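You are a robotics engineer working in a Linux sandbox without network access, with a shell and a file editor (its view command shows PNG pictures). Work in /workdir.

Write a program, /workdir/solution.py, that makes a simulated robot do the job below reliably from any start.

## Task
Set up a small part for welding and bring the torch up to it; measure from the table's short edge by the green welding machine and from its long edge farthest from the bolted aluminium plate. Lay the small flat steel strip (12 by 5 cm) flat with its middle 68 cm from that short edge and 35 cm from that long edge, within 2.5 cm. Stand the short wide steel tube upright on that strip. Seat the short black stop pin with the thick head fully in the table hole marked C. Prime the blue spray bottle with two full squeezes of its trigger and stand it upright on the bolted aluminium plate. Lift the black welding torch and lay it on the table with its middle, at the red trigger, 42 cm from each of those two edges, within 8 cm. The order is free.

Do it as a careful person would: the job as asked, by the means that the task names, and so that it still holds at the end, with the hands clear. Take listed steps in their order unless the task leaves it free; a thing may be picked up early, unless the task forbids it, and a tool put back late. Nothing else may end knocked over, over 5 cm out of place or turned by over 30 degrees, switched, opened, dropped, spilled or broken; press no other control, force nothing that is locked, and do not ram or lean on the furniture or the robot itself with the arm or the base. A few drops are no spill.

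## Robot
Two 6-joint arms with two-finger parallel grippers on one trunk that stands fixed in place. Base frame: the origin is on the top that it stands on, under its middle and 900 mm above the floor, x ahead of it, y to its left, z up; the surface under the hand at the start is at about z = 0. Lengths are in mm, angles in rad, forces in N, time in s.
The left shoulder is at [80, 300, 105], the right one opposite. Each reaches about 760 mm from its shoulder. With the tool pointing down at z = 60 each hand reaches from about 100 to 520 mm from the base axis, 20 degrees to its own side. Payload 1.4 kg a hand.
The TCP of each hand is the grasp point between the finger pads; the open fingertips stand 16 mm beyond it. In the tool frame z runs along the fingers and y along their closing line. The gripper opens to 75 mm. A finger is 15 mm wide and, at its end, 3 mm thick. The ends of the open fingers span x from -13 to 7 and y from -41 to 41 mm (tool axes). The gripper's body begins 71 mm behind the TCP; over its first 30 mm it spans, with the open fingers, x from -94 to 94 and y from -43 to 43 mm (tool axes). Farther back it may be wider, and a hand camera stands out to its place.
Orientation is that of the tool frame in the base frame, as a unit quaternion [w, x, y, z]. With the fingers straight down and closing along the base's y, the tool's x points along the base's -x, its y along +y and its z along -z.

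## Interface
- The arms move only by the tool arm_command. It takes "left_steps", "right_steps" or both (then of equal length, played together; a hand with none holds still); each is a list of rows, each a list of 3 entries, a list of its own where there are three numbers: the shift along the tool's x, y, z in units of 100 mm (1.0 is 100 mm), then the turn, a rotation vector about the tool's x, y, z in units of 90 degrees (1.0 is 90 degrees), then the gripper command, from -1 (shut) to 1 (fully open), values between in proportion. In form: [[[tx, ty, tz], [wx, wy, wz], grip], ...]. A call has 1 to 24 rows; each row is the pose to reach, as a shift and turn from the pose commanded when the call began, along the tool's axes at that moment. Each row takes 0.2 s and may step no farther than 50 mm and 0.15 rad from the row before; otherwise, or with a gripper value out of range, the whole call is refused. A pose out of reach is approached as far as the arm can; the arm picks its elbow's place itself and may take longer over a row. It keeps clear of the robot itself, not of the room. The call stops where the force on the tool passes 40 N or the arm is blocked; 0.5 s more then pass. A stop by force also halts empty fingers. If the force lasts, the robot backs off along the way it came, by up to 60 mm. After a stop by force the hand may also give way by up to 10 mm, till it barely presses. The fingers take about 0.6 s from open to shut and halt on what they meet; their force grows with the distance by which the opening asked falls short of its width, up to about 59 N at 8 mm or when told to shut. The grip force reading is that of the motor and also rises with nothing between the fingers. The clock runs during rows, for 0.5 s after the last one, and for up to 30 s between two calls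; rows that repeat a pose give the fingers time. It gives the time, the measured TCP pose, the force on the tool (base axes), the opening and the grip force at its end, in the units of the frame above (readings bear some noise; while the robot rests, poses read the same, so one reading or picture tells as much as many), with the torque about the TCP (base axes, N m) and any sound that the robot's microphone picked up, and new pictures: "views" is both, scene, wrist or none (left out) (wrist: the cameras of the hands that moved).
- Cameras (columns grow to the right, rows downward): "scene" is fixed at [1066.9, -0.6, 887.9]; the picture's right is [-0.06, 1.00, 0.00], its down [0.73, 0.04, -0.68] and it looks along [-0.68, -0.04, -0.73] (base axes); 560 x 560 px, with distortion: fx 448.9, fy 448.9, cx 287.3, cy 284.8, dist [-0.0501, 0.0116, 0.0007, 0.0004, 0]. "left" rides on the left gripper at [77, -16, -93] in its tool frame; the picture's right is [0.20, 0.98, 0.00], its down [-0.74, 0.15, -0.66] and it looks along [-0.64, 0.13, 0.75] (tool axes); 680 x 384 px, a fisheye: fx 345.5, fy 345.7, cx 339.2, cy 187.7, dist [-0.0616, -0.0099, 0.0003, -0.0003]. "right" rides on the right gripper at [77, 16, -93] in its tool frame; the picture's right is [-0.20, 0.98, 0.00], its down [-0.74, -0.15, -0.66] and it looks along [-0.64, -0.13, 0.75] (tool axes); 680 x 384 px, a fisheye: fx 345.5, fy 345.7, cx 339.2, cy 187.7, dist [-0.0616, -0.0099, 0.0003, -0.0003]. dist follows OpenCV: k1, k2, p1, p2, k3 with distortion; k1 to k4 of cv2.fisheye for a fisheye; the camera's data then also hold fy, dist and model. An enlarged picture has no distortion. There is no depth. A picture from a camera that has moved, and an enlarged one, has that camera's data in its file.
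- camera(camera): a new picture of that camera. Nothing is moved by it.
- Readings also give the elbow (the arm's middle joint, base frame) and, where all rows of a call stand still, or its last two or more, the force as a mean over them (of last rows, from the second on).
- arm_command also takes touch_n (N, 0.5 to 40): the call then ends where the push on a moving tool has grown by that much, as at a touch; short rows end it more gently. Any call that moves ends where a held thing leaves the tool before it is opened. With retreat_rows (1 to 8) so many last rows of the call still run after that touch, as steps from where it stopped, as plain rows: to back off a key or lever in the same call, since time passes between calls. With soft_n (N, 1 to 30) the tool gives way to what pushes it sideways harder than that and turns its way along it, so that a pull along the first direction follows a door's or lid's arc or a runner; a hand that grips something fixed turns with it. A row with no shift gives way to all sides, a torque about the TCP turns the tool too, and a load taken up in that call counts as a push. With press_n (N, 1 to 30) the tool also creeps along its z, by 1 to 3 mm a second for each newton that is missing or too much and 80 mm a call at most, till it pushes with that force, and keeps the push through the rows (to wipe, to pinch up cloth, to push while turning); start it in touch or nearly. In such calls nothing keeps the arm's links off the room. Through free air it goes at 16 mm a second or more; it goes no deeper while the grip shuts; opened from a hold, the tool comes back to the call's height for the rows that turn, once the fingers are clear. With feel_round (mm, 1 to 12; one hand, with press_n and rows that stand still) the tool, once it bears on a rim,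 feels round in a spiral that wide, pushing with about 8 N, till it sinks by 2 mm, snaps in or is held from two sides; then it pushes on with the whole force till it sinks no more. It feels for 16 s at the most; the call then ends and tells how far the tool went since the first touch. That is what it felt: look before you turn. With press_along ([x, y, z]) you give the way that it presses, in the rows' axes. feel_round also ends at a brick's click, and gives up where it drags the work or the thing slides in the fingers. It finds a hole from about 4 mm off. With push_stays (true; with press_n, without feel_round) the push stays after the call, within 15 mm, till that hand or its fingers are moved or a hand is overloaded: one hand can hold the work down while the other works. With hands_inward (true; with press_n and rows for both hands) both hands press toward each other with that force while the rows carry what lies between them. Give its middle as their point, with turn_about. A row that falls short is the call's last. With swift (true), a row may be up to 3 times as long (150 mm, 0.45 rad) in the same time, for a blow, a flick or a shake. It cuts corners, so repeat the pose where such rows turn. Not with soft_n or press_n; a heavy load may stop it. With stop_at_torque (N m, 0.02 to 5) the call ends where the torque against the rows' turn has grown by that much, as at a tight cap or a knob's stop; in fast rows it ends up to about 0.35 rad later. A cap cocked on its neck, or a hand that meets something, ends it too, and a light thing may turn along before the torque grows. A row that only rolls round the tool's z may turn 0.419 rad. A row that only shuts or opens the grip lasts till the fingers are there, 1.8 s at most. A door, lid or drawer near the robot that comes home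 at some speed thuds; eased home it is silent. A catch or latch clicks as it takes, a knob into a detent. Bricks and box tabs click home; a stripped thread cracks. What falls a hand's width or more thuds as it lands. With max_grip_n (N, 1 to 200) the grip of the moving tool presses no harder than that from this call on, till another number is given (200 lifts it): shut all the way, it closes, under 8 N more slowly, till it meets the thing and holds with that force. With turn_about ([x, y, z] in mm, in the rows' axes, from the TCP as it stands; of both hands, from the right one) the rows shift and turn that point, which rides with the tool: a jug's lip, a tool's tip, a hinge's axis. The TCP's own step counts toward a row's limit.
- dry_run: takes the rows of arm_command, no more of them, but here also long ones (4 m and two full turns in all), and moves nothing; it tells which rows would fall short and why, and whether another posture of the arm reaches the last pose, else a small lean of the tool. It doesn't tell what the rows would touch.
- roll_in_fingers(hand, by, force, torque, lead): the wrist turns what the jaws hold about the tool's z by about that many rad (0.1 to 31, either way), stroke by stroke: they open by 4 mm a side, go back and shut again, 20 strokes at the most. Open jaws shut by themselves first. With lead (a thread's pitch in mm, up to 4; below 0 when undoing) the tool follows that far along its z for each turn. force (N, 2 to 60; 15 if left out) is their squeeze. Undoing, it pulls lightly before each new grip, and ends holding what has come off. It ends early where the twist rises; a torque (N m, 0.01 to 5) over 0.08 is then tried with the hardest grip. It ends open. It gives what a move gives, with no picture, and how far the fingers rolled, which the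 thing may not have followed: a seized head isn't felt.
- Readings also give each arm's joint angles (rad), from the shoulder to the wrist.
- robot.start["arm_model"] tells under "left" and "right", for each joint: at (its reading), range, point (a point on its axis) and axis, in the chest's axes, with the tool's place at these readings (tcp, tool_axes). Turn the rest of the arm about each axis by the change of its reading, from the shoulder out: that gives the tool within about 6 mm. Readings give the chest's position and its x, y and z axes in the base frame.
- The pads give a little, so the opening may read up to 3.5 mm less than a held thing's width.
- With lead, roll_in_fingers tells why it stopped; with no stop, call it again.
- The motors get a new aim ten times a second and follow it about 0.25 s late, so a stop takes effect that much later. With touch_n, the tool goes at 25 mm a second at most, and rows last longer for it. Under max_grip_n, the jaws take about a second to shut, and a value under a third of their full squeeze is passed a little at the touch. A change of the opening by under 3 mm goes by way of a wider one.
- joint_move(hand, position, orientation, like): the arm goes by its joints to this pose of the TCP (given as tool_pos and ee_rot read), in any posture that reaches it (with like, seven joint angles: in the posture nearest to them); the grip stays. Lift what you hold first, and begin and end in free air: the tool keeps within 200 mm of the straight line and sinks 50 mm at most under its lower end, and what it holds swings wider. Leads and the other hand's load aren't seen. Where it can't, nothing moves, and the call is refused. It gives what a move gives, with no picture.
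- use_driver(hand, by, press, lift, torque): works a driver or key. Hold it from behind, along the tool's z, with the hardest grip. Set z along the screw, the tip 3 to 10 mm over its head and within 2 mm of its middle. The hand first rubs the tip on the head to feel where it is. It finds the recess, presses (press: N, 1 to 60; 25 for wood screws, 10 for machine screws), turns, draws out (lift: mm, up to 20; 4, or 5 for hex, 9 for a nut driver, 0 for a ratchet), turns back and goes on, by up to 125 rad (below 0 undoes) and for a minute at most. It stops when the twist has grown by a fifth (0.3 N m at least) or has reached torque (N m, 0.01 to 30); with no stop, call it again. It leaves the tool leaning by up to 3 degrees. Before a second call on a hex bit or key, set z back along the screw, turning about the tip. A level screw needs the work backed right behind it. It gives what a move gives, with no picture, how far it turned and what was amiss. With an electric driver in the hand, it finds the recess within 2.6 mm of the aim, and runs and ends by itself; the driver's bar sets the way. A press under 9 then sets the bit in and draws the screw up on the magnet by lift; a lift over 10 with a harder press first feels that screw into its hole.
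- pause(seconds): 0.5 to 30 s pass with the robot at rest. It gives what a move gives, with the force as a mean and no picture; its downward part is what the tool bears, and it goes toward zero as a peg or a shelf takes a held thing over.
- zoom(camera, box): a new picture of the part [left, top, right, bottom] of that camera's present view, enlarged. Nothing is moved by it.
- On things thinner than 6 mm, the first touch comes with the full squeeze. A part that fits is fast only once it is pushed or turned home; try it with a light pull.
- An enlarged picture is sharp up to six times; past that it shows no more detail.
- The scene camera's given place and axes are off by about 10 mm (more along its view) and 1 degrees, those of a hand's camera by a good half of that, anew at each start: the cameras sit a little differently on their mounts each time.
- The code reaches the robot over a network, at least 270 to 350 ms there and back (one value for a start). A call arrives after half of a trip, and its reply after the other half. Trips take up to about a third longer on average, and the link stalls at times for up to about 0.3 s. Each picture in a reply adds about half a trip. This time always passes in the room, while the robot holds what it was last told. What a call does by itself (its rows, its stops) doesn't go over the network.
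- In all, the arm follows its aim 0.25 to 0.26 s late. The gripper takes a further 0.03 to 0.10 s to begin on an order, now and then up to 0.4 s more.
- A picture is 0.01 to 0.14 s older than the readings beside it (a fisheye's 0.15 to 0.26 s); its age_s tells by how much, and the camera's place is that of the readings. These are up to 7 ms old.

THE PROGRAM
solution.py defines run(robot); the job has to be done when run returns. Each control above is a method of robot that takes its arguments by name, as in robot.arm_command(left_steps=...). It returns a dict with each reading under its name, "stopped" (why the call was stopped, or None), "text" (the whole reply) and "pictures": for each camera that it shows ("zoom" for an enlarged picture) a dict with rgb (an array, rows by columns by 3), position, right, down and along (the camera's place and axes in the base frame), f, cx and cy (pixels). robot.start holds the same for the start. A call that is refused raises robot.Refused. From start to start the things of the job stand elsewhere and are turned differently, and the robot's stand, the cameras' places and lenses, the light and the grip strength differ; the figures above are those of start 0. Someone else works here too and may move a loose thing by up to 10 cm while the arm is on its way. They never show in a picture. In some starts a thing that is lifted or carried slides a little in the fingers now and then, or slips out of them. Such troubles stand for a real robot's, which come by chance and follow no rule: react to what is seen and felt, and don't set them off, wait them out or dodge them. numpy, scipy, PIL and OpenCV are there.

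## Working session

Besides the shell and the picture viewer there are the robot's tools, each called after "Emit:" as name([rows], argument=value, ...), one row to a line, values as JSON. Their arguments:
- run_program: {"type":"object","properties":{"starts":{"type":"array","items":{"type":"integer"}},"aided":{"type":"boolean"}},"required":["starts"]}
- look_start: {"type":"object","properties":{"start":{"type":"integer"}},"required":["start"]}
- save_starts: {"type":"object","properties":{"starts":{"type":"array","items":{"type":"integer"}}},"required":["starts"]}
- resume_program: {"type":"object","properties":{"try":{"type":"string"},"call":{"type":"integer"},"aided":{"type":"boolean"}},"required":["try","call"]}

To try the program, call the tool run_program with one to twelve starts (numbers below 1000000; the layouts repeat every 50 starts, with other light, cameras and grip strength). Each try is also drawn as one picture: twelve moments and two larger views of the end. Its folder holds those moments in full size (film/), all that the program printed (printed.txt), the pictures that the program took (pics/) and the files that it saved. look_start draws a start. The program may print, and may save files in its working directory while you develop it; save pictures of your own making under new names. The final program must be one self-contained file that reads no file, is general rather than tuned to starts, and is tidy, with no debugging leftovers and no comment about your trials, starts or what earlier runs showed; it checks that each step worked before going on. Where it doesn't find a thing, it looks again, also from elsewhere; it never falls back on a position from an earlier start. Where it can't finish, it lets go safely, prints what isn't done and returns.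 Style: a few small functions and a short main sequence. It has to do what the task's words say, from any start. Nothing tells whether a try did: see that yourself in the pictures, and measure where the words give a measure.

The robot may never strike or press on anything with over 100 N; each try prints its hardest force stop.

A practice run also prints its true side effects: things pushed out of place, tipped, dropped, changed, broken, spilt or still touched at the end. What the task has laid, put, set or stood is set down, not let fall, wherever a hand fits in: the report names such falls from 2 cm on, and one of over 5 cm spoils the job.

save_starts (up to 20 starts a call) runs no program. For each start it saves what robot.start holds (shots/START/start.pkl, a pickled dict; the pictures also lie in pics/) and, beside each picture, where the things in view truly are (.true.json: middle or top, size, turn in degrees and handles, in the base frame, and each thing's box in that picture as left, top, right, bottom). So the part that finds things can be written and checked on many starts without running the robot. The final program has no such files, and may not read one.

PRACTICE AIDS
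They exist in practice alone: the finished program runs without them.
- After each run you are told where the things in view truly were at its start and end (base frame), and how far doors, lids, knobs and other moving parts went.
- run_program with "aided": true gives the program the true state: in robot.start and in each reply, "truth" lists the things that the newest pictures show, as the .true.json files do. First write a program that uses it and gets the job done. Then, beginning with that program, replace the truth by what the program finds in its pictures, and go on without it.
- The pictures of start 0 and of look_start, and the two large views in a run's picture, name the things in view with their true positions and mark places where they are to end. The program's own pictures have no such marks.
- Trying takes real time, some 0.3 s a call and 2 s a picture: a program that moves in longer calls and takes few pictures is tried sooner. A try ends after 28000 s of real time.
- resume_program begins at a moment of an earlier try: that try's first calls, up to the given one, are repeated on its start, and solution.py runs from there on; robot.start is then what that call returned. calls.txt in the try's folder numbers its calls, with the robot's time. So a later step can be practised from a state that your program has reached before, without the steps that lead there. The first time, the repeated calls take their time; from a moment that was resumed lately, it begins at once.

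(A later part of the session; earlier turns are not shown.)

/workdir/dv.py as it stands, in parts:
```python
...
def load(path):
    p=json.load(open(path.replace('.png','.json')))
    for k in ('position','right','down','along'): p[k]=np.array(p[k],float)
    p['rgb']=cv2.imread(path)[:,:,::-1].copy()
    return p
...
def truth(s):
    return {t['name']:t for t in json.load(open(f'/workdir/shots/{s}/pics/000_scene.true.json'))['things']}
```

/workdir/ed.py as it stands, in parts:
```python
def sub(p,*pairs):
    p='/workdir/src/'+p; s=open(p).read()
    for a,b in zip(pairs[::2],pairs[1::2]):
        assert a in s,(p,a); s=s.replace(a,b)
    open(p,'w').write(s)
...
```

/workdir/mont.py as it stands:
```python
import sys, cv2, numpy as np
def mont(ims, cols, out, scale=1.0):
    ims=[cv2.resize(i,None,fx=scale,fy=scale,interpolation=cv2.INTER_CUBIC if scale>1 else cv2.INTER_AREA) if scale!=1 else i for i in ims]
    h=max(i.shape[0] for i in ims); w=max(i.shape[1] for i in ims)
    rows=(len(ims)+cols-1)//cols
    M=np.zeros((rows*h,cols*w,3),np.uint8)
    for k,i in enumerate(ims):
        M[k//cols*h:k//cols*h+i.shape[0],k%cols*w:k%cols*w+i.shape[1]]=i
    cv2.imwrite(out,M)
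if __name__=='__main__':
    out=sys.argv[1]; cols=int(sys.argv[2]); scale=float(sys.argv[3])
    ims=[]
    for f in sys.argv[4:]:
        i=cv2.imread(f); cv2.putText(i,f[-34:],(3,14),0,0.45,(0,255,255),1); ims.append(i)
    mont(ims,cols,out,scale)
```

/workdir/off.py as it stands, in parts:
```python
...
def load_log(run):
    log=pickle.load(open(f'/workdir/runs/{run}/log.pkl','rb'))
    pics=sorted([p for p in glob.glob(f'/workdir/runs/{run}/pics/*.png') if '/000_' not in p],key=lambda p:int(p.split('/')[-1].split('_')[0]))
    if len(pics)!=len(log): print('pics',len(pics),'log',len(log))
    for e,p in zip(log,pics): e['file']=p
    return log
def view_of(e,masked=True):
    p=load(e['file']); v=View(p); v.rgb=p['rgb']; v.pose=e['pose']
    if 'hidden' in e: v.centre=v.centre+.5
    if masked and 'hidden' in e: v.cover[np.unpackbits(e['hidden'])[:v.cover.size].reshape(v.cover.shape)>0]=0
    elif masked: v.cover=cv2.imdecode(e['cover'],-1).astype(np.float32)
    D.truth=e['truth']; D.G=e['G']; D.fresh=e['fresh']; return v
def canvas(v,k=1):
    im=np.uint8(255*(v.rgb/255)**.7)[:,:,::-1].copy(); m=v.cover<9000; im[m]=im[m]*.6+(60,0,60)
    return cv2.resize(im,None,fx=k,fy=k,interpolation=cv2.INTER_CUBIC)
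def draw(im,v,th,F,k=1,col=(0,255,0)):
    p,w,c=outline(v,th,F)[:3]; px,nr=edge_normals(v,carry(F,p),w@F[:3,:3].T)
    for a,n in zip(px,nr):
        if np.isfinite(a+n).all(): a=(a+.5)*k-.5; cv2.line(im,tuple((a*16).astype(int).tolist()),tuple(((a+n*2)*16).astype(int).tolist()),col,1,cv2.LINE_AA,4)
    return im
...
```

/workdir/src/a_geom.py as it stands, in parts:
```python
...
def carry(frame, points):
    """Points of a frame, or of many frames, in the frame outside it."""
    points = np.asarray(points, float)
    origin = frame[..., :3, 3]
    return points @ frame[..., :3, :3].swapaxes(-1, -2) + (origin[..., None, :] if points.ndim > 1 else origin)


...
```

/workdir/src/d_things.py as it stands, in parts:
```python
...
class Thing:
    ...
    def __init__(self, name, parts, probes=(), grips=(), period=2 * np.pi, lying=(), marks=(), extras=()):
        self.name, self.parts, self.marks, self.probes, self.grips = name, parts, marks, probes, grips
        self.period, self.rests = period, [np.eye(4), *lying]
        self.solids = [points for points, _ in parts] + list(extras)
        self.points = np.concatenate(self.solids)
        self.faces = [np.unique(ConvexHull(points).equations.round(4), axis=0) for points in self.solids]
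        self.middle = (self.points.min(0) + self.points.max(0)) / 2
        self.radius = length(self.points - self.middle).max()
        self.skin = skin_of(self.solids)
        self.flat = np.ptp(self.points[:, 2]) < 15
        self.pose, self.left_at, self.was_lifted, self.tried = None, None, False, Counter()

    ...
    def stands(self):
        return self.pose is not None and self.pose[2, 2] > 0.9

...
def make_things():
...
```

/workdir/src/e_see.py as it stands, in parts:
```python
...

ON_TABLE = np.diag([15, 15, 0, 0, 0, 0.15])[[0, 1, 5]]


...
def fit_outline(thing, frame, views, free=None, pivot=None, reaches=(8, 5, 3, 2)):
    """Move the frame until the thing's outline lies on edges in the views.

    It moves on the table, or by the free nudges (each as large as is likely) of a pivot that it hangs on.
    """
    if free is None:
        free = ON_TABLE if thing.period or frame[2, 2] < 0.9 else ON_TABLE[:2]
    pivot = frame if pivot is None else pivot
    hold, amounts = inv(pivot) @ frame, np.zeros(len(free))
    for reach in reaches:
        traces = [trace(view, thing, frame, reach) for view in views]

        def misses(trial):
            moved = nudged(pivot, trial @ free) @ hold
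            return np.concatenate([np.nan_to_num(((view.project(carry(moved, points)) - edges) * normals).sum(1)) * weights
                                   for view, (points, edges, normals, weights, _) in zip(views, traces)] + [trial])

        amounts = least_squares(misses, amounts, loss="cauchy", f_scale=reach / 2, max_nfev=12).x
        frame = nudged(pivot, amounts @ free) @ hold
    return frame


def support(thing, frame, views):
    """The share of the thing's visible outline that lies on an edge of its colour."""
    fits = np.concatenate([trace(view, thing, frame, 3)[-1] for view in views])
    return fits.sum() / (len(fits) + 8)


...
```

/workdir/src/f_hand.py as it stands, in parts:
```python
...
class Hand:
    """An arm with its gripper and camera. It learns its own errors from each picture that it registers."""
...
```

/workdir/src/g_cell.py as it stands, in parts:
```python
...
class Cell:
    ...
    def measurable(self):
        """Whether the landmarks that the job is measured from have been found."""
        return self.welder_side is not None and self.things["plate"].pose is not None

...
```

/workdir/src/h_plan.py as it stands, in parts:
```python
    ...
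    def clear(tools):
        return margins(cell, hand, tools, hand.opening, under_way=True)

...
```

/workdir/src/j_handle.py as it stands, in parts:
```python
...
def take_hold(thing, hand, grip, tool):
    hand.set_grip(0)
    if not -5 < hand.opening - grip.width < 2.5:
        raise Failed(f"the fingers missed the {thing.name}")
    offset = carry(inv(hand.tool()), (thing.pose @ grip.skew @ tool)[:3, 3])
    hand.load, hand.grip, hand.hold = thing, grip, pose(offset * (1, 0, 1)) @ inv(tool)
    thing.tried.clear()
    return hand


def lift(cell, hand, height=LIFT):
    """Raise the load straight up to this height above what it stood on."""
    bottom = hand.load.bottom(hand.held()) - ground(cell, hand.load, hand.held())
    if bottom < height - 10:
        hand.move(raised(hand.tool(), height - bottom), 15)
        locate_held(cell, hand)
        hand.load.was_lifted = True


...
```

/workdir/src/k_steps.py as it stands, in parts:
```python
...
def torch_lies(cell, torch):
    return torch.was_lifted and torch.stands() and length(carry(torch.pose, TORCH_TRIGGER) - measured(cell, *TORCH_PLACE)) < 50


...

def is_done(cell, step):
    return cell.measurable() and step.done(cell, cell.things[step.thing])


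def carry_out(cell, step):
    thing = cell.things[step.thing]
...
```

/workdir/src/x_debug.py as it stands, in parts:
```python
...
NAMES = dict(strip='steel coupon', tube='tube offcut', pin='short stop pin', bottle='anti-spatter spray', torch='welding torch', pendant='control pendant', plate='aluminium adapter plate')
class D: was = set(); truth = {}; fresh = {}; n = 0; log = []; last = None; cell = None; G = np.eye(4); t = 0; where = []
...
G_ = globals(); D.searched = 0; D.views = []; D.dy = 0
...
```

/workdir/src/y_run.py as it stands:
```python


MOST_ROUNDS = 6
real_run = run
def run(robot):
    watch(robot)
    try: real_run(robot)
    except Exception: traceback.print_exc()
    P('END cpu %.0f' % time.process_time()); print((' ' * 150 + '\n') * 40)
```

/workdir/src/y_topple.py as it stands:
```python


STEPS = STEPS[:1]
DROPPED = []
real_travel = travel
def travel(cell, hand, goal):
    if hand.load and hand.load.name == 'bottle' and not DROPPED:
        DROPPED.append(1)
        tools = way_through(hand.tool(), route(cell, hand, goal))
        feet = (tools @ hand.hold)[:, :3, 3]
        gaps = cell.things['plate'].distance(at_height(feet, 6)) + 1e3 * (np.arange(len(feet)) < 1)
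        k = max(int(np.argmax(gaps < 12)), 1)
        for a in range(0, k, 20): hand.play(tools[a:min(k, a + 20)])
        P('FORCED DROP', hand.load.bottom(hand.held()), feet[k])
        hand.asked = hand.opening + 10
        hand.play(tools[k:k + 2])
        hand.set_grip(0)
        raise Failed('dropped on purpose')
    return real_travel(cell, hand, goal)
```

View /workdir/viz/a.png

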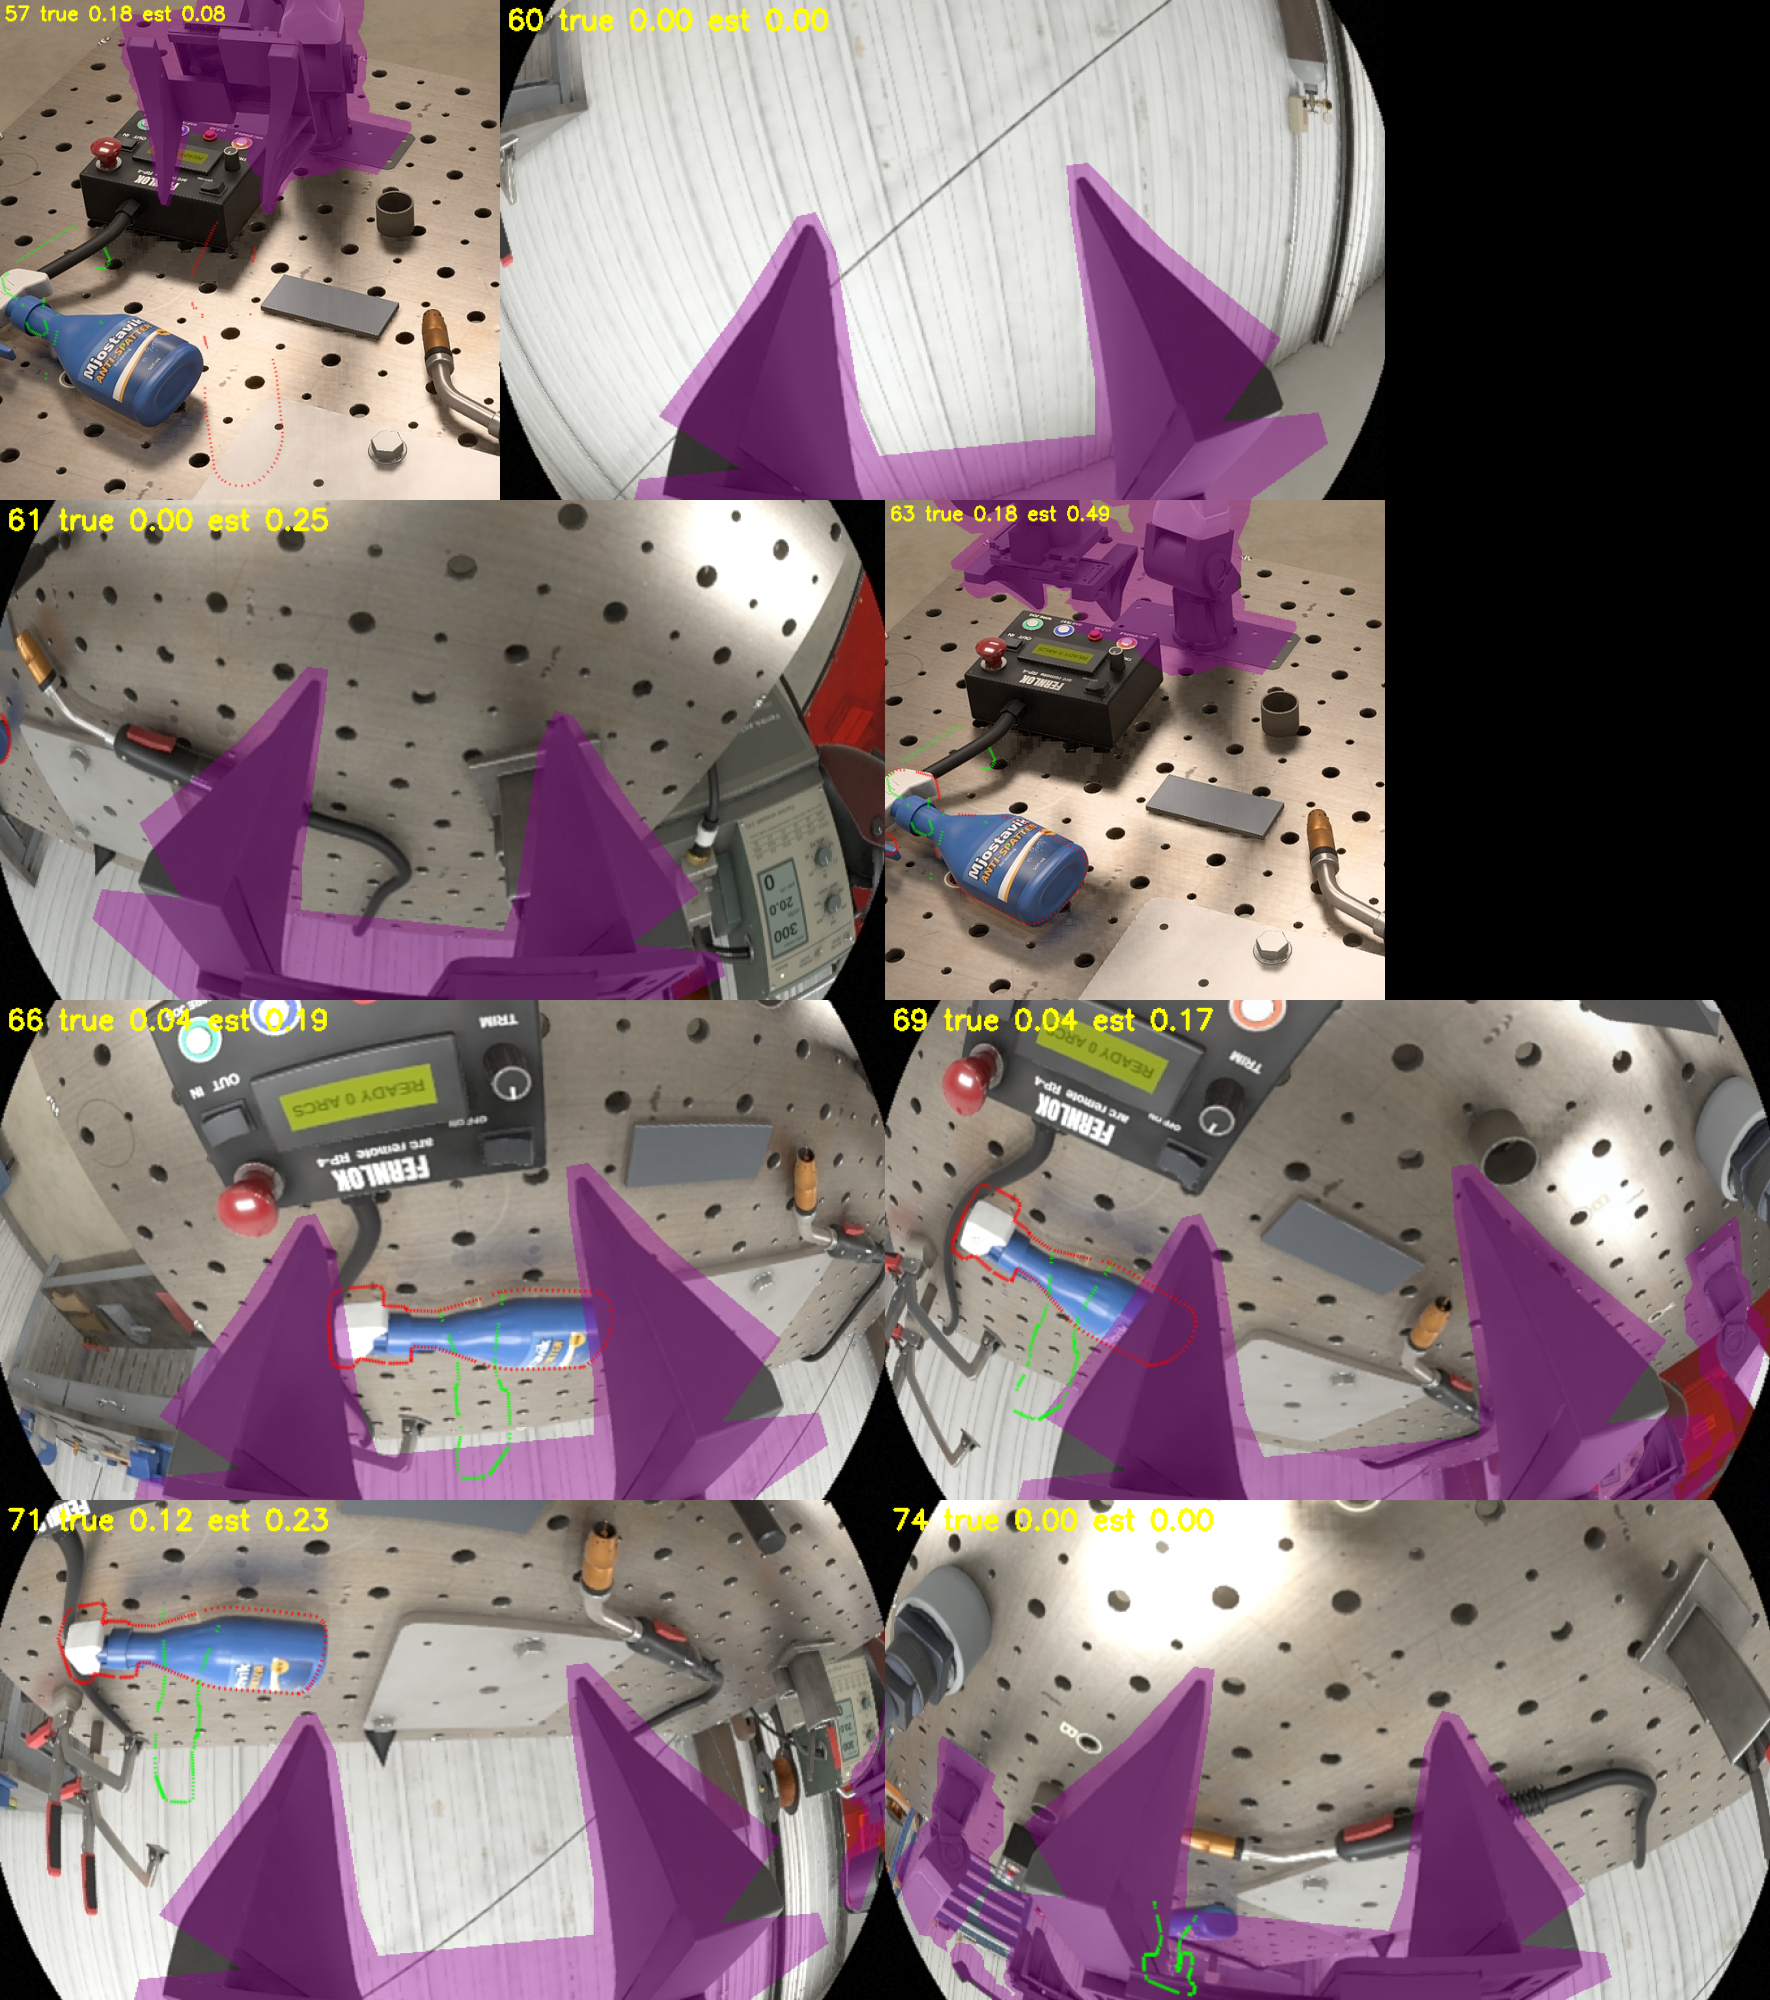

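```bash
cd /workdir && cat > t_x.py <<'EOF'
from off import *
G_["P"]=lambda *a:None; Hand.reaches=lambda *a:True
for run,k,a,b in (('027_start14',14,62,77),('027_start3',3,59,74),('027_start9',9,66,82),('027_start4',4,67,82)):
    log=load_log(run); es=[e for e in log if a<=e['call']<=b]; views=[view_of(e) for e in es]
    T=make_things()['bottle']; F=es[-1]['things']['bottle']
    t=D.truth[NAMES['bottle']]; C=carry(D.G,np.array(t['centre'],float))
    print(run,'start %.2f'%support(T,F,views), carry(F,(8.5,0,112.5))-C)
    for free in (ON_TABLE,np.diag([15,15,3,.1,.1,.15])):
      for reaches in ((8,5,3,2),(12,8,8,5,3,2)):
        G=fit_outline(T,F,views,free,reaches=reaches)
        print('  ',len(free),len(reaches),'%.2f'%support(T,G,views),carry(G,(8.5,0,112.5))-C,'up',G[2,:3]*57,['%.2f'%support(T,G,[v]) for v in views])
    if k==14:
        ims=[cv2.resize(draw(canvas(v),v,T,G,1,(0,0,255)),(680,384)) for v in views if support(T,G,[v])>.05][:4]
        cv2.imwrite('viz/a.png',np.vstack([np.hstack(ims[:2]),np.hstack(ims[2:4])]))
EOF
OMP_NUM_THREADS=1 python3 t_x.py
```

```text
027_start14 start 0.30 [-1.8 -5.   0. ]
   3 4 0.40 [ 4.2 -1.3  0. ] up [-0. 57.  0.] ['0.38', '0.00', '0.36', '0.35', '0.49', '0.41', '0.41', '0.29', '0.29']
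   3 6 0.40 [ 4.4 -1.6  0. ] up [-0. 57.  0.] ['0.38', '0.00', '0.35', '0.34', '0.50', '0.42', '0.41', '0.29', '0.30']
   6 4 0.77 [ 0.4 -0.7  0.9] up [-13.6  55.4   0.5] ['0.76', '0.00', '0.74', '0.79', '0.49', '0.84', '0.72', '0.50', '0.52']
   6 6 0.77 [ 0.4 -0.7  0.9] up [-13.6  55.4   0.5] ['0.76', '0.00', '0.74', '0.78', '0.49', '0.84', '0.72', '0.50', '0.53']
027_start3 start 0.32 [ 3.7 -0.   4. ]
   3 4 0.32 [3.7 0.2 4. ] up [-0. 57.  0.] ['0.57', '0.00', '0.55', '0.14', '0.25', '0.21', '0.27', '0.04', '0.24']
   3 6 0.42 [-3.   0.9  4. ] up [-0. 57.  0.] ['0.22', '0.00', '0.27', '0.43', '0.37', '0.48', '0.56', '0.05', '0.38']
   6 4 0.71 [0.  0.5 1.2] up [-3.3 56.7 -4.2] ['0.61', '0.00', '0.57', '0.78', '0.58', '0.70', '0.78', '0.00', '0.59']
   6 6 0.71 [0.  0.5 1.2] up [-3.3 56.7 -4.2] ['0.61', '0.00', '0.57', '0.78', '0.58', '0.70', '0.78', '0.00', '0.59']
027_start9 start 0.33 [ 2.2 -3.9  1. ]
   3 4 0.36 [ 3.6 -0.9  1. ] up [-0. 57.  0.] ['0.36', '0.00', '0.35', '0.31', '0.00', '0.37', '0.37', '0.00', '0.30']
   3 6 0.36 [ 3.6 -0.9  1. ] up [-0. 57.  0.] ['0.36', '0.00', '0.35', '0.31', '0.00', '0.37', '0.38', '0.00', '0.30']
   6 4 0.68 [ 0.2 -0.5  0.1] up [-13.1  55.5  -0.8] ['0.69', '0.00', '0.69', '0.69', '0.00', '0.72', '0.63', '0.00', '0.41']
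   6 6 0.68 [ 0.2 -0.5  0.2] up [-13.1  55.5  -0.8] ['0.68', '0.00', '0.69', '0.69', '0.00', '0.73', '0.63', '0.00', '0.41']
027_start4 start 0.53 [-0.8  0.3  3. ]
   3 4 0.56 [ 0.4 -0.1  3. ] up [-0. 57.  0.] ['0.44', '0.00', '0.35', '0.65', '0.00', '0.67', '0.57', '0.00', '0.41']
   3 6 0.56 [ 0.4 -0.1  3. ] up [-0. 57.  0.] ['0.44', '0.00', '0.35', '0.65', '0.00', '0.67', '0.57', '0.00', '0.41']
   6 4 0.69 [0.8 0.1 1.9] up [ 0.  57.  -2.3] ['0.55', '0.00', '0.43', '0.79', '0.00', '0.80', '0.72', '0.00', '0.54']
   6 6 0.69 [0.8 0.1 1.8] up [-0.  57.  -2.4] ['0.55', '0.00', '0.43', '0.79', '0.00', '0.80', '0.72', '0.00', '0.54']
```

```bash
cd /workdir && python3 - <<'EOF'
from ed import *
sub('e_see.py','''ON_TABLE = np.diag([15, 15, 0, 0, 0, 0.15])[[0, 1, 5]]
''','''# Nudges, each as large as is likely, of a thing that may tilt or roll, and of one that is flat on the table.
TILTING = np.diag([15, 15, 3, 0.1, 0.1, 0.15])
ON_TABLE = TILTING[[0, 1, 5]]
''','''    It moves on the table, or by the free nudges (each as large as is likely) of a pivot that it hangs on.
    """
    if free is None:
        free = ON_TABLE if thing.period or frame[2, 2] < 0.9 else ON_TABLE[:2]
''','''    It moves as it can on the table, or by the free nudges of a pivot that it hangs on.
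    """
    if free is None:
        standing, lying = (ON_TABLE, TILTING) if thing.period else (ON_TABLE[:2], ON_TABLE)
        free = standing if frame[2, 2] > 0.9 else lying
''')
sub('d_things.py','self.pose, self.left_at, self.was_lifted, self.tried = None, None, False, Counter()','self.pose, self.left_at, self.tried = None, None, Counter()')
sub('j_handle.py','''        hand.load.was_lifted = True
''','','''    thing.tried.clear()
''','''    thing.left_at, thing.tried = None, Counter()
''')
sub('k_steps.py','return torch.was_lifted and torch.stands()','return torch.stands()','''def is_done(cell, step):
    return cell.measurable() and step.done(cell, cell.things[step.thing])
''','''def is_done(cell, step):
    """Whether the step's thing was set down by a hand, not just fell there, and is as it should be."""
    thing = cell.things[step.thing]
    return thing.left_at is not None and cell.measurable() and step.done(cell, thing)
''')
EOF
grep -n "was_lifted" src/*.py t_*.py; ./build.sh src/x_debug.py src/y_run.py && echo ok
```

```text
ok
```

Emit:
run_program(starts=[205,257,312,363,416,467,518,575,628,673,706,752], aided=true)

```text
start 205: the program ran to its end; ended at 544 s after 253 calls; force stops 0; side effects: none; picture: runs/028_start205/film.png
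truly, at the start (base frame, mm): welding torch middle [404.0, 88.0, 17.0], turned 118.0 degrees; welding table top [300.0, -10.0, 0.0], turned -90.0 degrees; short stop pin middle [230.0, 0.0, 32.0], turned -90.0 degrees; fixture hole marked C top [332.0, -187.0, -22.0], turned -90.0 degrees; steel coupon middle [249.0, -177.0, 3.0], turned 0.0 degrees; tube offcut middle [181.0, -74.0, 15.0], turned 1.0 degrees; anti-spatter spray middle [377.0, -191.0, 112.0], turned 62.0 degrees; anti-spatter spray trigger middle [363.0, -218.0, 180.0], turned to -0.0 degrees (shut 0.0, open 20.0); aluminium adapter plate top [596.0, -26.0, 13.0], turned -90.0 degrees; pliers handle middle [420.0, 422.0, 125.0], turned to 0.1 degrees (shut 0.0, open 24.0); welding pliers middle [390.0, 430.0, 107.0], turned -13.0 degrees; pendant power switch middle [262.0, -314.0, 64.0], turned to 12.0 degrees (shut -12.0, open 12.0); steel tool stand middle [403.0, 441.0, 59.0], turned -58.0 degrees; voltage trim knob middle [222.0, -314.0, 71.0], turned to -0.0 degrees (shut -90.0, open 90.0); emergency stop button middle [262.0, -429.0, 79.0], slid to 0.0 (shut 0.0, open 5.0); control pendant middle [231.0, -375.0, 33.0], turned -88.0 degrees
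truly, at the end (base frame, mm): welding torch middle [324.0, 184.0, 17.0], turned 97.0 degrees; welding table top [300.0, -10.0, 0.0], turned -90.0 degrees; short stop pin middle [332.0, -188.0, 10.0], turned -90.0 degrees; fixture hole marked C top [332.0, -187.0, -22.0], turned -90.0 degrees; steel coupon middle [247.0, -81.0, 3.0], turned 0.0 degrees; tube offcut middle [247.0, -81.0, 21.0], turned 6.0 degrees; anti-spatter spray middle [581.0, -57.0, 125.0], turned 109.0 degrees; anti-spatter spray trigger middle [591.0, -86.0, 193.0], turned to -0.0 degrees (shut 0.0, open 20.0); aluminium adapter plate top [596.0, -26.0, 13.0], turned -90.0 degrees; voltage trim knob middle [222.0, -314.0, 71.0], turned to -0.0 degrees (shut -90.0, open 90.0); pendant power switch middle [262.0, -314.0, 64.0], turned to 12.0 degrees (shut -12.0, open 12.0); arc enable button middle [182.0, -324.0, 61.0], slid to -0.0 (shut 0.0, open 2.0); clear button middle [183.0, -359.0, 63.0], slid to -0.0 (shut 0.0, open 2.0); gas test button middle [185.0, -394.0, 61.0], slid to -0.0 (shut 0.0, open 2.0); control pendant middle [231.0, -375.0, 33.0], turned -88.0 degrees; emergency stop button middle [262.0, -429.0, 79.0], slid to 0.0 (shut 0.0, open 5.0)
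truly, parts that move: anti-spatter spray trigger turns from 0 (shut) to 20 (open) degrees: -0 at the start, -0 to 20 on the way, -0 at the end; pliers handle turns from 0 (shut) to 24 (open) degrees: 0.1 at the start, 0.1 to 0.1 on the way, 0.1 at the end; pendant power switch turns from -12 (shut) to 12 (open) degrees: 12 at the start, 12 to 12 on the way, 12 at the end; voltage trim knob turns from -90 (shut) to 90 (open) degrees: -0 at the start, -0 to -0 on the way, -0 at the end; emergency stop button slides from 0 (shut) to 5 (open) mm: 0 at the start, 0 to 0 on the way, 0 at the end; jog direction switch turns from -12 (shut) to 12 (open) degrees: -12 at the start, -12 to -12 on the way, -12 at the end; arc enable button slides from 0 (shut) to 2 (open) mm: -0 at the start, -0 to -0 on the way, -0 at the end; clear button slides from 0 (shut) to 2 (open) mm: -0 at the start, -0 to -0 on the way, -0 at the end

start 257: the program ran to its end; ended at 634 s after 267 calls; force stops 0; side effects: none; picture: runs/028_start257/film.png
truly, at the start (base frame, mm): welding torch middle [404.0, 88.0, 17.0], turned 118.0 degrees; welding table top [300.0, -10.0, 0.0], turned -90.0 degrees; short stop pin middle [230.0, 0.0, 32.0], turned -90.0 degrees; fixture hole marked C top [332.0, -187.0, -22.0], turned -90.0 degrees; steel coupon middle [340.0, -159.0, 3.0], turned 0.0 degrees; tube offcut middle [200.0, -214.0, 15.0], turned 88.0 degrees; anti-spatter spray middle [426.0, -318.0, 112.0], turned -1.0 degrees; anti-spatter spray trigger middle [395.0, -317.0, 180.0], turned to -0.0 degrees (shut 0.0, open 20.0); aluminium adapter plate top [596.0, -26.0, 13.0], turned -90.0 degrees; pliers handle middle [420.0, 422.0, 125.0], turned to 0.1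 degrees (shut 0.0, open 24.0); welding pliers middle [390.0, 430.0, 107.0], turned -13.0 degrees; steel tool stand middle [403.0, 441.0, 59.0], turned -58.0 degrees; pendant power switch middle [262.0, -314.0, 64.0], turned to 12.0 degrees (shut -12.0, open 12.0); voltage trim knob middle [222.0, -314.0, 71.0], turned to -0.0 degrees (shut -90.0, open 90.0); torch nozzle middle [337.0, -53.0, 17.0], turned 118.0 degrees; low bench clamp pad middle [509.0, -399.0, 88.0], turned to -0.0 degrees (shut -25.0, open 35.0)
truly, at the end (base frame, mm): welding torch middle [323.0, 184.0, 17.0], turned 96.0 degrees; welding table top [300.0, -10.0, 0.0], turned -90.0 degrees; short stop pin middle [332.0, -187.0, 10.0], turned -95.0 degrees; fixture hole marked C top [332.0, -187.0, -22.0], turned -90.0 degrees; steel coupon middle [250.0, -80.0, 3.0], turned 15.0 degrees; tube offcut middle [250.0, -79.0, 21.0], turned 89.0 degrees; anti-spatter spray middle [569.0, -40.0, 125.0], turned 25.0 degrees; anti-spatter spray trigger middle [542.0, -53.0, 193.0], turned to -0.0 degrees (shut 0.0, open 20.0); aluminium adapter plate top [596.0, -26.0, 13.0], turned -90.0 degrees; voltage trim knob middle [222.0, -314.0, 71.0], turned to -0.0 degrees (shut -90.0, open 90.0); pendant power switch middle [262.0, -314.0, 64.0], turned to 12.0 degrees (shut -12.0, open 12.0); arc enable button middle [182.0, -324.0, 61.0], slid to -0.0 (shut 0.0, open 2.0); clear button middle [183.0, -359.0, 63.0], slid to -0.0 (shut 0.0, open 2.0); gas test button middle [185.0, -394.0, 61.0], slid to -0.0 (shut 0.0, open 2.0); emergency stop button middle [262.0, -429.0, 79.0], slid to 0.0 (shut 0.0, open 5.0); control pendant middle [231.0, -375.0, 33.0], turned -88.0 degrees
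truly, parts that move: anti-spatter spray trigger turns from 0 (shut) to 20 (open) degrees: -0 at the start, -0 to 20 on the way, -0 at the end; pliers handle turns from 0 (shut) to 24 (open) degrees: 0.1 at the start, 0.1 to 0.1 on the way, 0.1 at the end; pendant power switch turns from -12 (shut) to 12 (open) degrees: 12 at the start, 12 to 12 on the way, 12 at the end; voltage trim knob turns from -90 (shut) to 90 (open) degrees: -0 at the start, -0 to -0 on the way, -0 at the end; low bench clamp pad turns from -25 (shut) to 35 (open) degrees: -0 at the start, -0 to -0 on the way, -0 at the end; emergency stop button slides from 0 (shut) to 5 (open) mm: 0 at the start, 0 to 0 on the way, 0 at the end; jog direction switch turns from -12 (shut) to 12 (open) degrees: -12 at the start, -12 to -12 on the way, -12 at the end; arc enable button slides from 0 (shut) to 2 (open) mm: -0 at the start, -0 to -0 on the way, -0 at the end

start 312: the program ran to its end; ended at 628 s after 264 calls; force stops 0; side effects: none; picture: runs/028_start312/film.png
truly, at the start (base frame, mm): welding torch middle [404.0, 88.0, 17.0], turned 118.0 degrees; welding table top [300.0, -10.0, 0.0], turned -90.0 degrees; short stop pin middle [230.0, 0.0, 32.0], turned -90.0 degrees; fixture hole marked C top [332.0, -187.0, -22.0], turned -90.0 degrees; steel coupon middle [326.0, -178.0, 3.0], turned 0.0 degrees; tube offcut middle [229.0, -155.0, 15.0], turned 92.0 degrees; anti-spatter spray middle [442.0, -320.0, 112.0], turned -83.0 degrees; anti-spatter spray trigger middle [438.0, -289.0, 180.0], turned to -0.0 degrees (shut 0.0, open 20.0); aluminium adapter plate top [596.0, -26.0, 13.0], turned -90.0 degrees; pendant power switch middle [262.0, -314.0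, 64.0], turned to 12.0 degrees (shut -12.0, open 12.0); voltage trim knob middle [222.0, -314.0, 71.0], turned to -0.0 degrees (shut -90.0, open 90.0); pliers handle middle [420.0, 422.0, 125.0], turned to 0.1 degrees (shut 0.0, open 24.0); welding pliers middle [390.0, 430.0, 107.0], turned -13.0 degrees; arc enable button middle [182.0, -324.0, 61.0], slid to -0.0 (shut 0.0, open 2.0); emergency stop button middle [262.0, -429.0, 79.0], slid to 0.0 (shut 0.0, open 5.0); control pendant middle [231.0, -375.0, 33.0], turned -88.0 degrees
truly, at the end (base frame, mm): welding torch middle [323.0, 187.0, 17.0], turned 96.0 degrees; welding table top [300.0, -10.0, 0.0], turned -90.0 degrees; short stop pin middle [332.0, -187.0, 10.0], turned -85.0 degrees; fixture hole marked C top [332.0, -187.0, -22.0], turned -90.0 degrees; steel coupon middle [250.0, -79.0, 3.0], turned -120.0 degrees; tube offcut middle [250.0, -80.0, 21.0], turned 92.0 degrees; anti-spatter spray middle [565.0, -40.0, 125.0], turned 10.0 degrees; anti-spatter spray trigger middle [535.0, -45.0, 193.0], turned to -0.0 degrees (shut 0.0, open 20.0); aluminium adapter plate top [596.0, -26.0, 13.0], turned -90.0 degrees; voltage trim knob middle [222.0, -314.0, 71.0], turned to -0.0 degrees (shut -90.0, open 90.0); pendant power switch middle [262.0, -314.0, 64.0], turned to 12.0 degrees (shut -12.0, open 12.0); arc enable button middle [182.0, -324.0, 61.0], slid to -0.0 (shut 0.0, open 2.0); clear button middle [183.0, -359.0, 63.0], slid to -0.0 (shut 0.0, open 2.0); gas test button middle [185.0, -394.0, 61.0], slid to -0.0 (shut 0.0, open 2.0); control pendant middle [231.0, -375.0, 33.0], turned -88.0 degrees; emergency stop button middle [262.0, -429.0, 79.0], slid to 0.0 (shut 0.0, open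 5.0)
truly, parts that move: anti-spatter spray trigger turns from 0 (shut) to 20 (open) degrees: -0 at the start, -0 to 20 on the way, -0 at the end; pendant power switch turns from -12 (shut) to 12 (open) degrees: 12 at the start, 12 to 12 on the way, 12 at the end; voltage trim knob turns from -90 (shut) to 90 (open) degrees: -0 at the start, -0 to -0 on the way, -0 at the end; pliers handle turns from 0 (shut) to 24 (open) degrees: 0.1 at the start, 0.1 to 0.1 on the way, 0.1 at the end; arc enable button slides from 0 (shut) to 2 (open) mm: -0 at the start, -0 to -0 on the way, -0 at the end; emergency stop button slides from 0 (shut) to 5 (open) mm: 0 at the start, 0 to 0 on the way, 0 at the end; clear button slides from 0 (shut) to 2 (open) mm: -0 at the start, -0 to -0 on the way, -0 at the end; gas test button slides from 0 (shut) to 2 (open) mm: -0 at the start, -0 to -0 on the way, -0 at the end

start 363: the program ran to its end; ended at 575 s after 259 calls; force stops 0; side effects: none; picture: runs/028_start363/film.png
truly, at the start (base frame, mm): welding torch middle [404.0, 38.0, 17.0], turned 118.0 degrees; welding table top [300.0, -60.0, 0.0], turned -90.0 degrees; short stop pin middle [230.0, -50.0, 32.0], turned -90.0 degrees; fixture hole marked C top [332.0, -237.0, -22.0], turned -90.0 degrees; steel coupon middle [245.0, -268.0, 3.0], turned 0.0 degrees; tube offcut middle [180.0, -210.0, 15.0], turned -90.0 degrees; anti-spatter spray middle [385.0, -365.0, 112.0], turned -63.0 degrees; anti-spatter spray trigger middle [371.0, -338.0, 180.0], turned to -0.0 degrees (shut 0.0, open 20.0); aluminium adapter plate top [596.0, -76.0, 13.0], turned -90.0 degrees; pliers handle middle [420.0, 372.0, 125.0], turned to 0.1 degrees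 (shut 0.0, open 24.0); welding pliers middle [390.0, 380.0, 107.0], turned -13.0 degrees; steel tool stand middle [403.0, 391.0, 59.0], turned -58.0 degrees; torch nozzle middle [337.0, -103.0, 17.0], turned 118.0 degrees; pendant power switch middle [262.0, -364.0, 64.0], turned to 12.0 degrees (shut -12.0, open 12.0); voltage trim knob middle [222.0, -364.0, 71.0], turned to -0.0 degrees (shut -90.0, open 90.0); low bench clamp pad middle [509.0, -449.0, 88.0], turned to -0.0 degrees (shut -25.0, open 35.0)
truly, at the end (base frame, mm): welding torch middle [322.0, 134.0, 17.0], turned 96.0 degrees; welding table top [300.0, -60.0, 0.0], turned -90.0 degrees; short stop pin middle [332.0, -237.0, 10.0], turned -89.0 degrees; fixture hole marked C top [332.0, -237.0, -22.0], turned -90.0 degrees; steel coupon middle [250.0, -130.0, 3.0], turned 15.0 degrees; tube offcut middle [249.0, -130.0, 21.0], turned -90.0 degrees; anti-spatter spray middle [562.0, -95.0, 125.0], turned 5.0 degrees; anti-spatter spray trigger middle [532.0, -97.0, 193.0], turned to -0.0 degrees (shut 0.0, open 20.0); aluminium adapter plate top [596.0, -76.0, 13.0], turned -90.0 degrees; voltage trim knob middle [222.0, -364.0, 71.0], turned to -0.0 degrees (shut -90.0, open 90.0); pendant power switch middle [262.0, -364.0, 64.0], turned to 12.0 degrees (shut -12.0, open 12.0); arc enable button middle [182.0, -374.0, 61.0], slid to -0.0 (shut 0.0, open 2.0); clear button middle [183.0, -409.0, 63.0], slid to -0.0 (shut 0.0, open 2.0); control pendant middle [231.0, -425.0, 33.0], turned -88.0 degrees; gas test button middle [185.0, -444.0, 61.0], slid to -0.0 (shut 0.0, open 2.0); welding pliers middle [390.0, 380.0, 107.0], turned -13.0 degrees
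truly, parts that move: anti-spatter spray trigger turns from 0 (shut) to 20 (open) degrees: -0 at the start, -0 to 20 on the way, -0 at the end; pliers handle turns from 0 (shut) to 24 (open) degrees: 0.1 at the start, 0.1 to 0.1 on the way, 0.1 at the end; pendant power switch turns from -12 (shut) to 12 (open) degrees: 12 at the start, 12 to 12 on the way, 12 at the end; voltage trim knob turns from -90 (shut) to 90 (open) degrees: -0 at the start, -0 to -0 on the way, -0 at the end; low bench clamp pad turns from -25 (shut) to 35 (open) degrees: -0 at the start, -0 to -0 on the way, -0 at the end; emergency stop button slides from 0 (shut) to 5 (open) mm: 0 at the start, 0 to 0 on the way, 0 at the end; jog direction switch turns from -12 (shut) to 12 (open) degrees: -12 at the start, -12 to -12 on the way, -12 at the end; arc enable button slides from 0 (shut) to 2 (open) mm: -0 at the start, -0 to -0 on the way, -0 at the end

start 416: the program ran to its end; ended at 581 s after 265 calls; force stops 0; side effects: none; picture: runs/028_start416/film.png
truly, at the start (base frame, mm): welding torch middle [404.0, 138.0, 17.0], turned 118.0 degrees; welding table top [300.0, 40.0, 0.0], turned -90.0 degrees; short stop pin middle [230.0, 50.0, 32.0], turned -90.0 degrees; fixture hole marked C top [332.0, -137.0, -22.0], turned -90.0 degrees; steel coupon middle [293.0, -119.0, 3.0], turned 0.0 degrees; tube offcut middle [171.0, -213.0, 15.0], turned 179.0 degrees; anti-spatter spray middle [442.0, -209.0, 112.0], turned 23.0 degrees; anti-spatter spray trigger middle [414.0, -222.0, 180.0], turned to -0.0 degrees (shut 0.0, open 20.0); aluminium adapter plate top [596.0, 24.0, 13.0], turned -90.0 degrees; low bench clamp pad middle [509.0, -349.0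, 88.0], turned to -0.0 degrees (shut -25.0, open 35.0); pendant power switch middle [262.0, -264.0, 64.0], turned to 12.0 degrees (shut -12.0, open 12.0); emergency stop button middle [262.0, -379.0, 79.0], slid to 0.0 (shut 0.0, open 5.0); pliers handle middle [420.0, 472.0, 125.0], turned to 0.1 degrees (shut 0.0, open 24.0); welding pliers middle [390.0, 480.0, 107.0], turned -13.0 degrees; voltage trim knob middle [222.0, -264.0, 71.0], turned to -0.0 degrees (shut -90.0, open 90.0); torch trigger middle [414.0, 141.0, 17.0], turned to -0.0 degrees (shut 0.0, open 9.0)
truly, at the end (base frame, mm): welding torch middle [323.0, 236.0, 17.0], turned 96.0 degrees; welding table top [300.0, 40.0, 0.0], turned -90.0 degrees; short stop pin middle [332.0, -137.0, 10.0], turned -89.0 degrees; fixture hole marked C top [332.0, -137.0, -22.0], turned -90.0 degrees; steel coupon middle [250.0, -32.0, 3.0], turned 15.0 degrees; tube offcut middle [249.0, -31.0, 21.0], turned 179.0 degrees; anti-spatter spray middle [556.0, -2.0, 125.0], turned 28.0 degrees; anti-spatter spray trigger middle [529.0, -16.0, 193.0], turned to -0.0 degrees (shut 0.0, open 20.0); aluminium adapter plate top [596.0, 24.0, 13.0], turned -90.0 degrees; voltage trim knob middle [222.0, -264.0, 71.0], turned to -0.0 degrees (shut -90.0, open 90.0); clear button middle [183.0, -309.0, 63.0], slid to -0.0 (shut 0.0, open 2.0); gas test button middle [185.0, -344.0, 61.0], slid to -0.0 (shut 0.0, open 2.0); arc enable button middle [182.0, -274.0, 61.0], slid to -0.0 (shut 0.0, open 2.0); emergency stop button middle [262.0, -379.0, 79.0], slid to 0.0 (shut 0.0, open 5.0); pendant power switch middle [262.0, -264.0, 64.0], turned to 12.0 degrees (shut -12.0, open 12.0); jog direction switch middle [227.0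, -380.0, 64.0], turned to -12.0 degrees (shut -12.0, open 12.0)
truly, parts that move: anti-spatter spray trigger turns from 0 (shut) to 20 (open) degrees: -0 at the start, -0 to 20 on the way, -0 at the end; low bench clamp pad turns from -25 (shut) to 35 (open) degrees: -0 at the start, -0 to -0 on the way, -0 at the end; pendant power switch turns from -12 (shut) to 12 (open) degrees: 12 at the start, 12 to 12 on the way, 12 at the end; emergency stop button slides from 0 (shut) to 5 (open) mm: 0 at the start, 0 to 0 on the way, 0 at the end; pliers handle turns from 0 (shut) to 24 (open) degrees: 0.1 at the start, 0.1 to 0.1 on the way, 0.1 at the end; voltage trim knob turns from -90 (shut) to 90 (open) degrees: -0 at the start, -0 to -0 on the way, -0 at the end; torch trigger turns from 0 (shut) to 9 (open) degrees: -0 at the start, -0 to -0 on the way, -0 at the end; jog direction switch turns from -12 (shut) to 12 (open) degrees: -12 at the start, -12 to -12 on the way, -12 at the end

start 467: the program ran to its end; ended at 558 s after 249 calls; force stops 0; side effects: none; picture: runs/028_start467/film.png
truly, at the start (base frame, mm): welding torch middle [404.0, 88.0, 17.0], turned 118.0 degrees; welding table top [300.0, -10.0, 0.0], turned -90.0 degrees; short stop pin middle [230.0, 0.0, 32.0], turned -90.0 degrees; fixture hole marked C top [332.0, -187.0, -22.0], turned -90.0 degrees; steel coupon middle [181.0, -88.0, 3.0], turned 0.0 degrees; tube offcut middle [169.0, -201.0, 15.0], turned -178.0 degrees; anti-spatter spray middle [404.0, -144.0, 112.0], turned 6.0 degrees; anti-spatter spray trigger middle [374.0, -147.0, 180.0], turned to -0.0 degrees (shut 0.0, open 20.0); aluminium adapter plate top [596.0, -26.0, 13.0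], turned -90.0 degrees; pliers handle middle [420.0, 422.0, 125.0], turned to 0.1 degrees (shut 0.0, open 24.0); welding pliers middle [390.0, 430.0, 107.0], turned -13.0 degrees; pendant power switch middle [262.0, -314.0, 64.0], turned to 12.0 degrees (shut -12.0, open 12.0); low bench clamp pad middle [509.0, -399.0, 88.0], turned to -0.0 degrees (shut -25.0, open 35.0); steel tool stand middle [403.0, 441.0, 59.0], turned -58.0 degrees; voltage trim knob middle [222.0, -314.0, 71.0], turned to -0.0 degrees (shut -90.0, open 90.0); emergency stop button middle [262.0, -429.0, 79.0], slid to 0.0 (shut 0.0, open 5.0)
truly, at the end (base frame, mm): welding torch middle [322.0, 185.0, 17.0], turned 96.0 degrees; welding table top [300.0, -10.0, 0.0], turned -90.0 degrees; short stop pin middle [332.0, -188.0, 10.0], turned -89.0 degrees; fixture hole marked C top [332.0, -187.0, -22.0], turned -90.0 degrees; steel coupon middle [250.0, -80.0, 3.0], turned -30.0 degrees; tube offcut middle [249.0, -80.0, 21.0], turned -177.0 degrees; anti-spatter spray middle [573.0, -41.0, 125.0], turned 23.0 degrees; anti-spatter spray trigger middle [545.0, -53.0, 193.0], turned to -0.0 degrees (shut 0.0, open 20.0); aluminium adapter plate top [596.0, -26.0, 13.0], turned -90.0 degrees; voltage trim knob middle [222.0, -314.0, 71.0], turned to -0.0 degrees (shut -90.0, open 90.0); pendant power switch middle [262.0, -314.0, 64.0], turned to 12.0 degrees (shut -12.0, open 12.0); arc enable button middle [182.0, -324.0, 61.0], slid to -0.0 (shut 0.0, open 2.0); clear button middle [183.0, -359.0, 63.0], slid to -0.0 (shut 0.0, open 2.0); gas test button middle [185.0, -394.0, 61.0], slid to -0.0 (shut 0.0, open 2.0); emergency stop button middle [262.0, -429.0, 79.0], slid to 0.0 (shut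 0.0, open 5.0); control pendant middle [231.0, -375.0, 33.0], turned -88.0 degrees
truly, parts that move: anti-spatter spray trigger turns from 0 (shut) to 20 (open) degrees: -0 at the start, -0 to 20 on the way, -0 at the end; pliers handle turns from 0 (shut) to 24 (open) degrees: 0.1 at the start, 0.1 to 0.1 on the way, 0.1 at the end; pendant power switch turns from -12 (shut) to 12 (open) degrees: 12 at the start, 12 to 12 on the way, 12 at the end; low bench clamp pad turns from -25 (shut) to 35 (open) degrees: -0 at the start, -0 to -0 on the way, -0 at the end; voltage trim knob turns from -90 (shut) to 90 (open) degrees: -0 at the start, -0 to -0 on the way, -0 at the end; emergency stop button slides from 0 (shut) to 5 (open) mm: 0 at the start, 0 to 0 on the way, 0 at the end; jog direction switch turns from -12 (shut) to 12 (open) degrees: -12 at the start, -12 to -12 on the way, -12 at the end; arc enable button slides from 0 (shut) to 2 (open) mm: -0 at the start, -0 to -0 on the way, -0 at the end

start 518: the program ran to its end; ended at 676 s after 297 calls; force stops 0; side effects: none; picture: runs/028_start518/film.png
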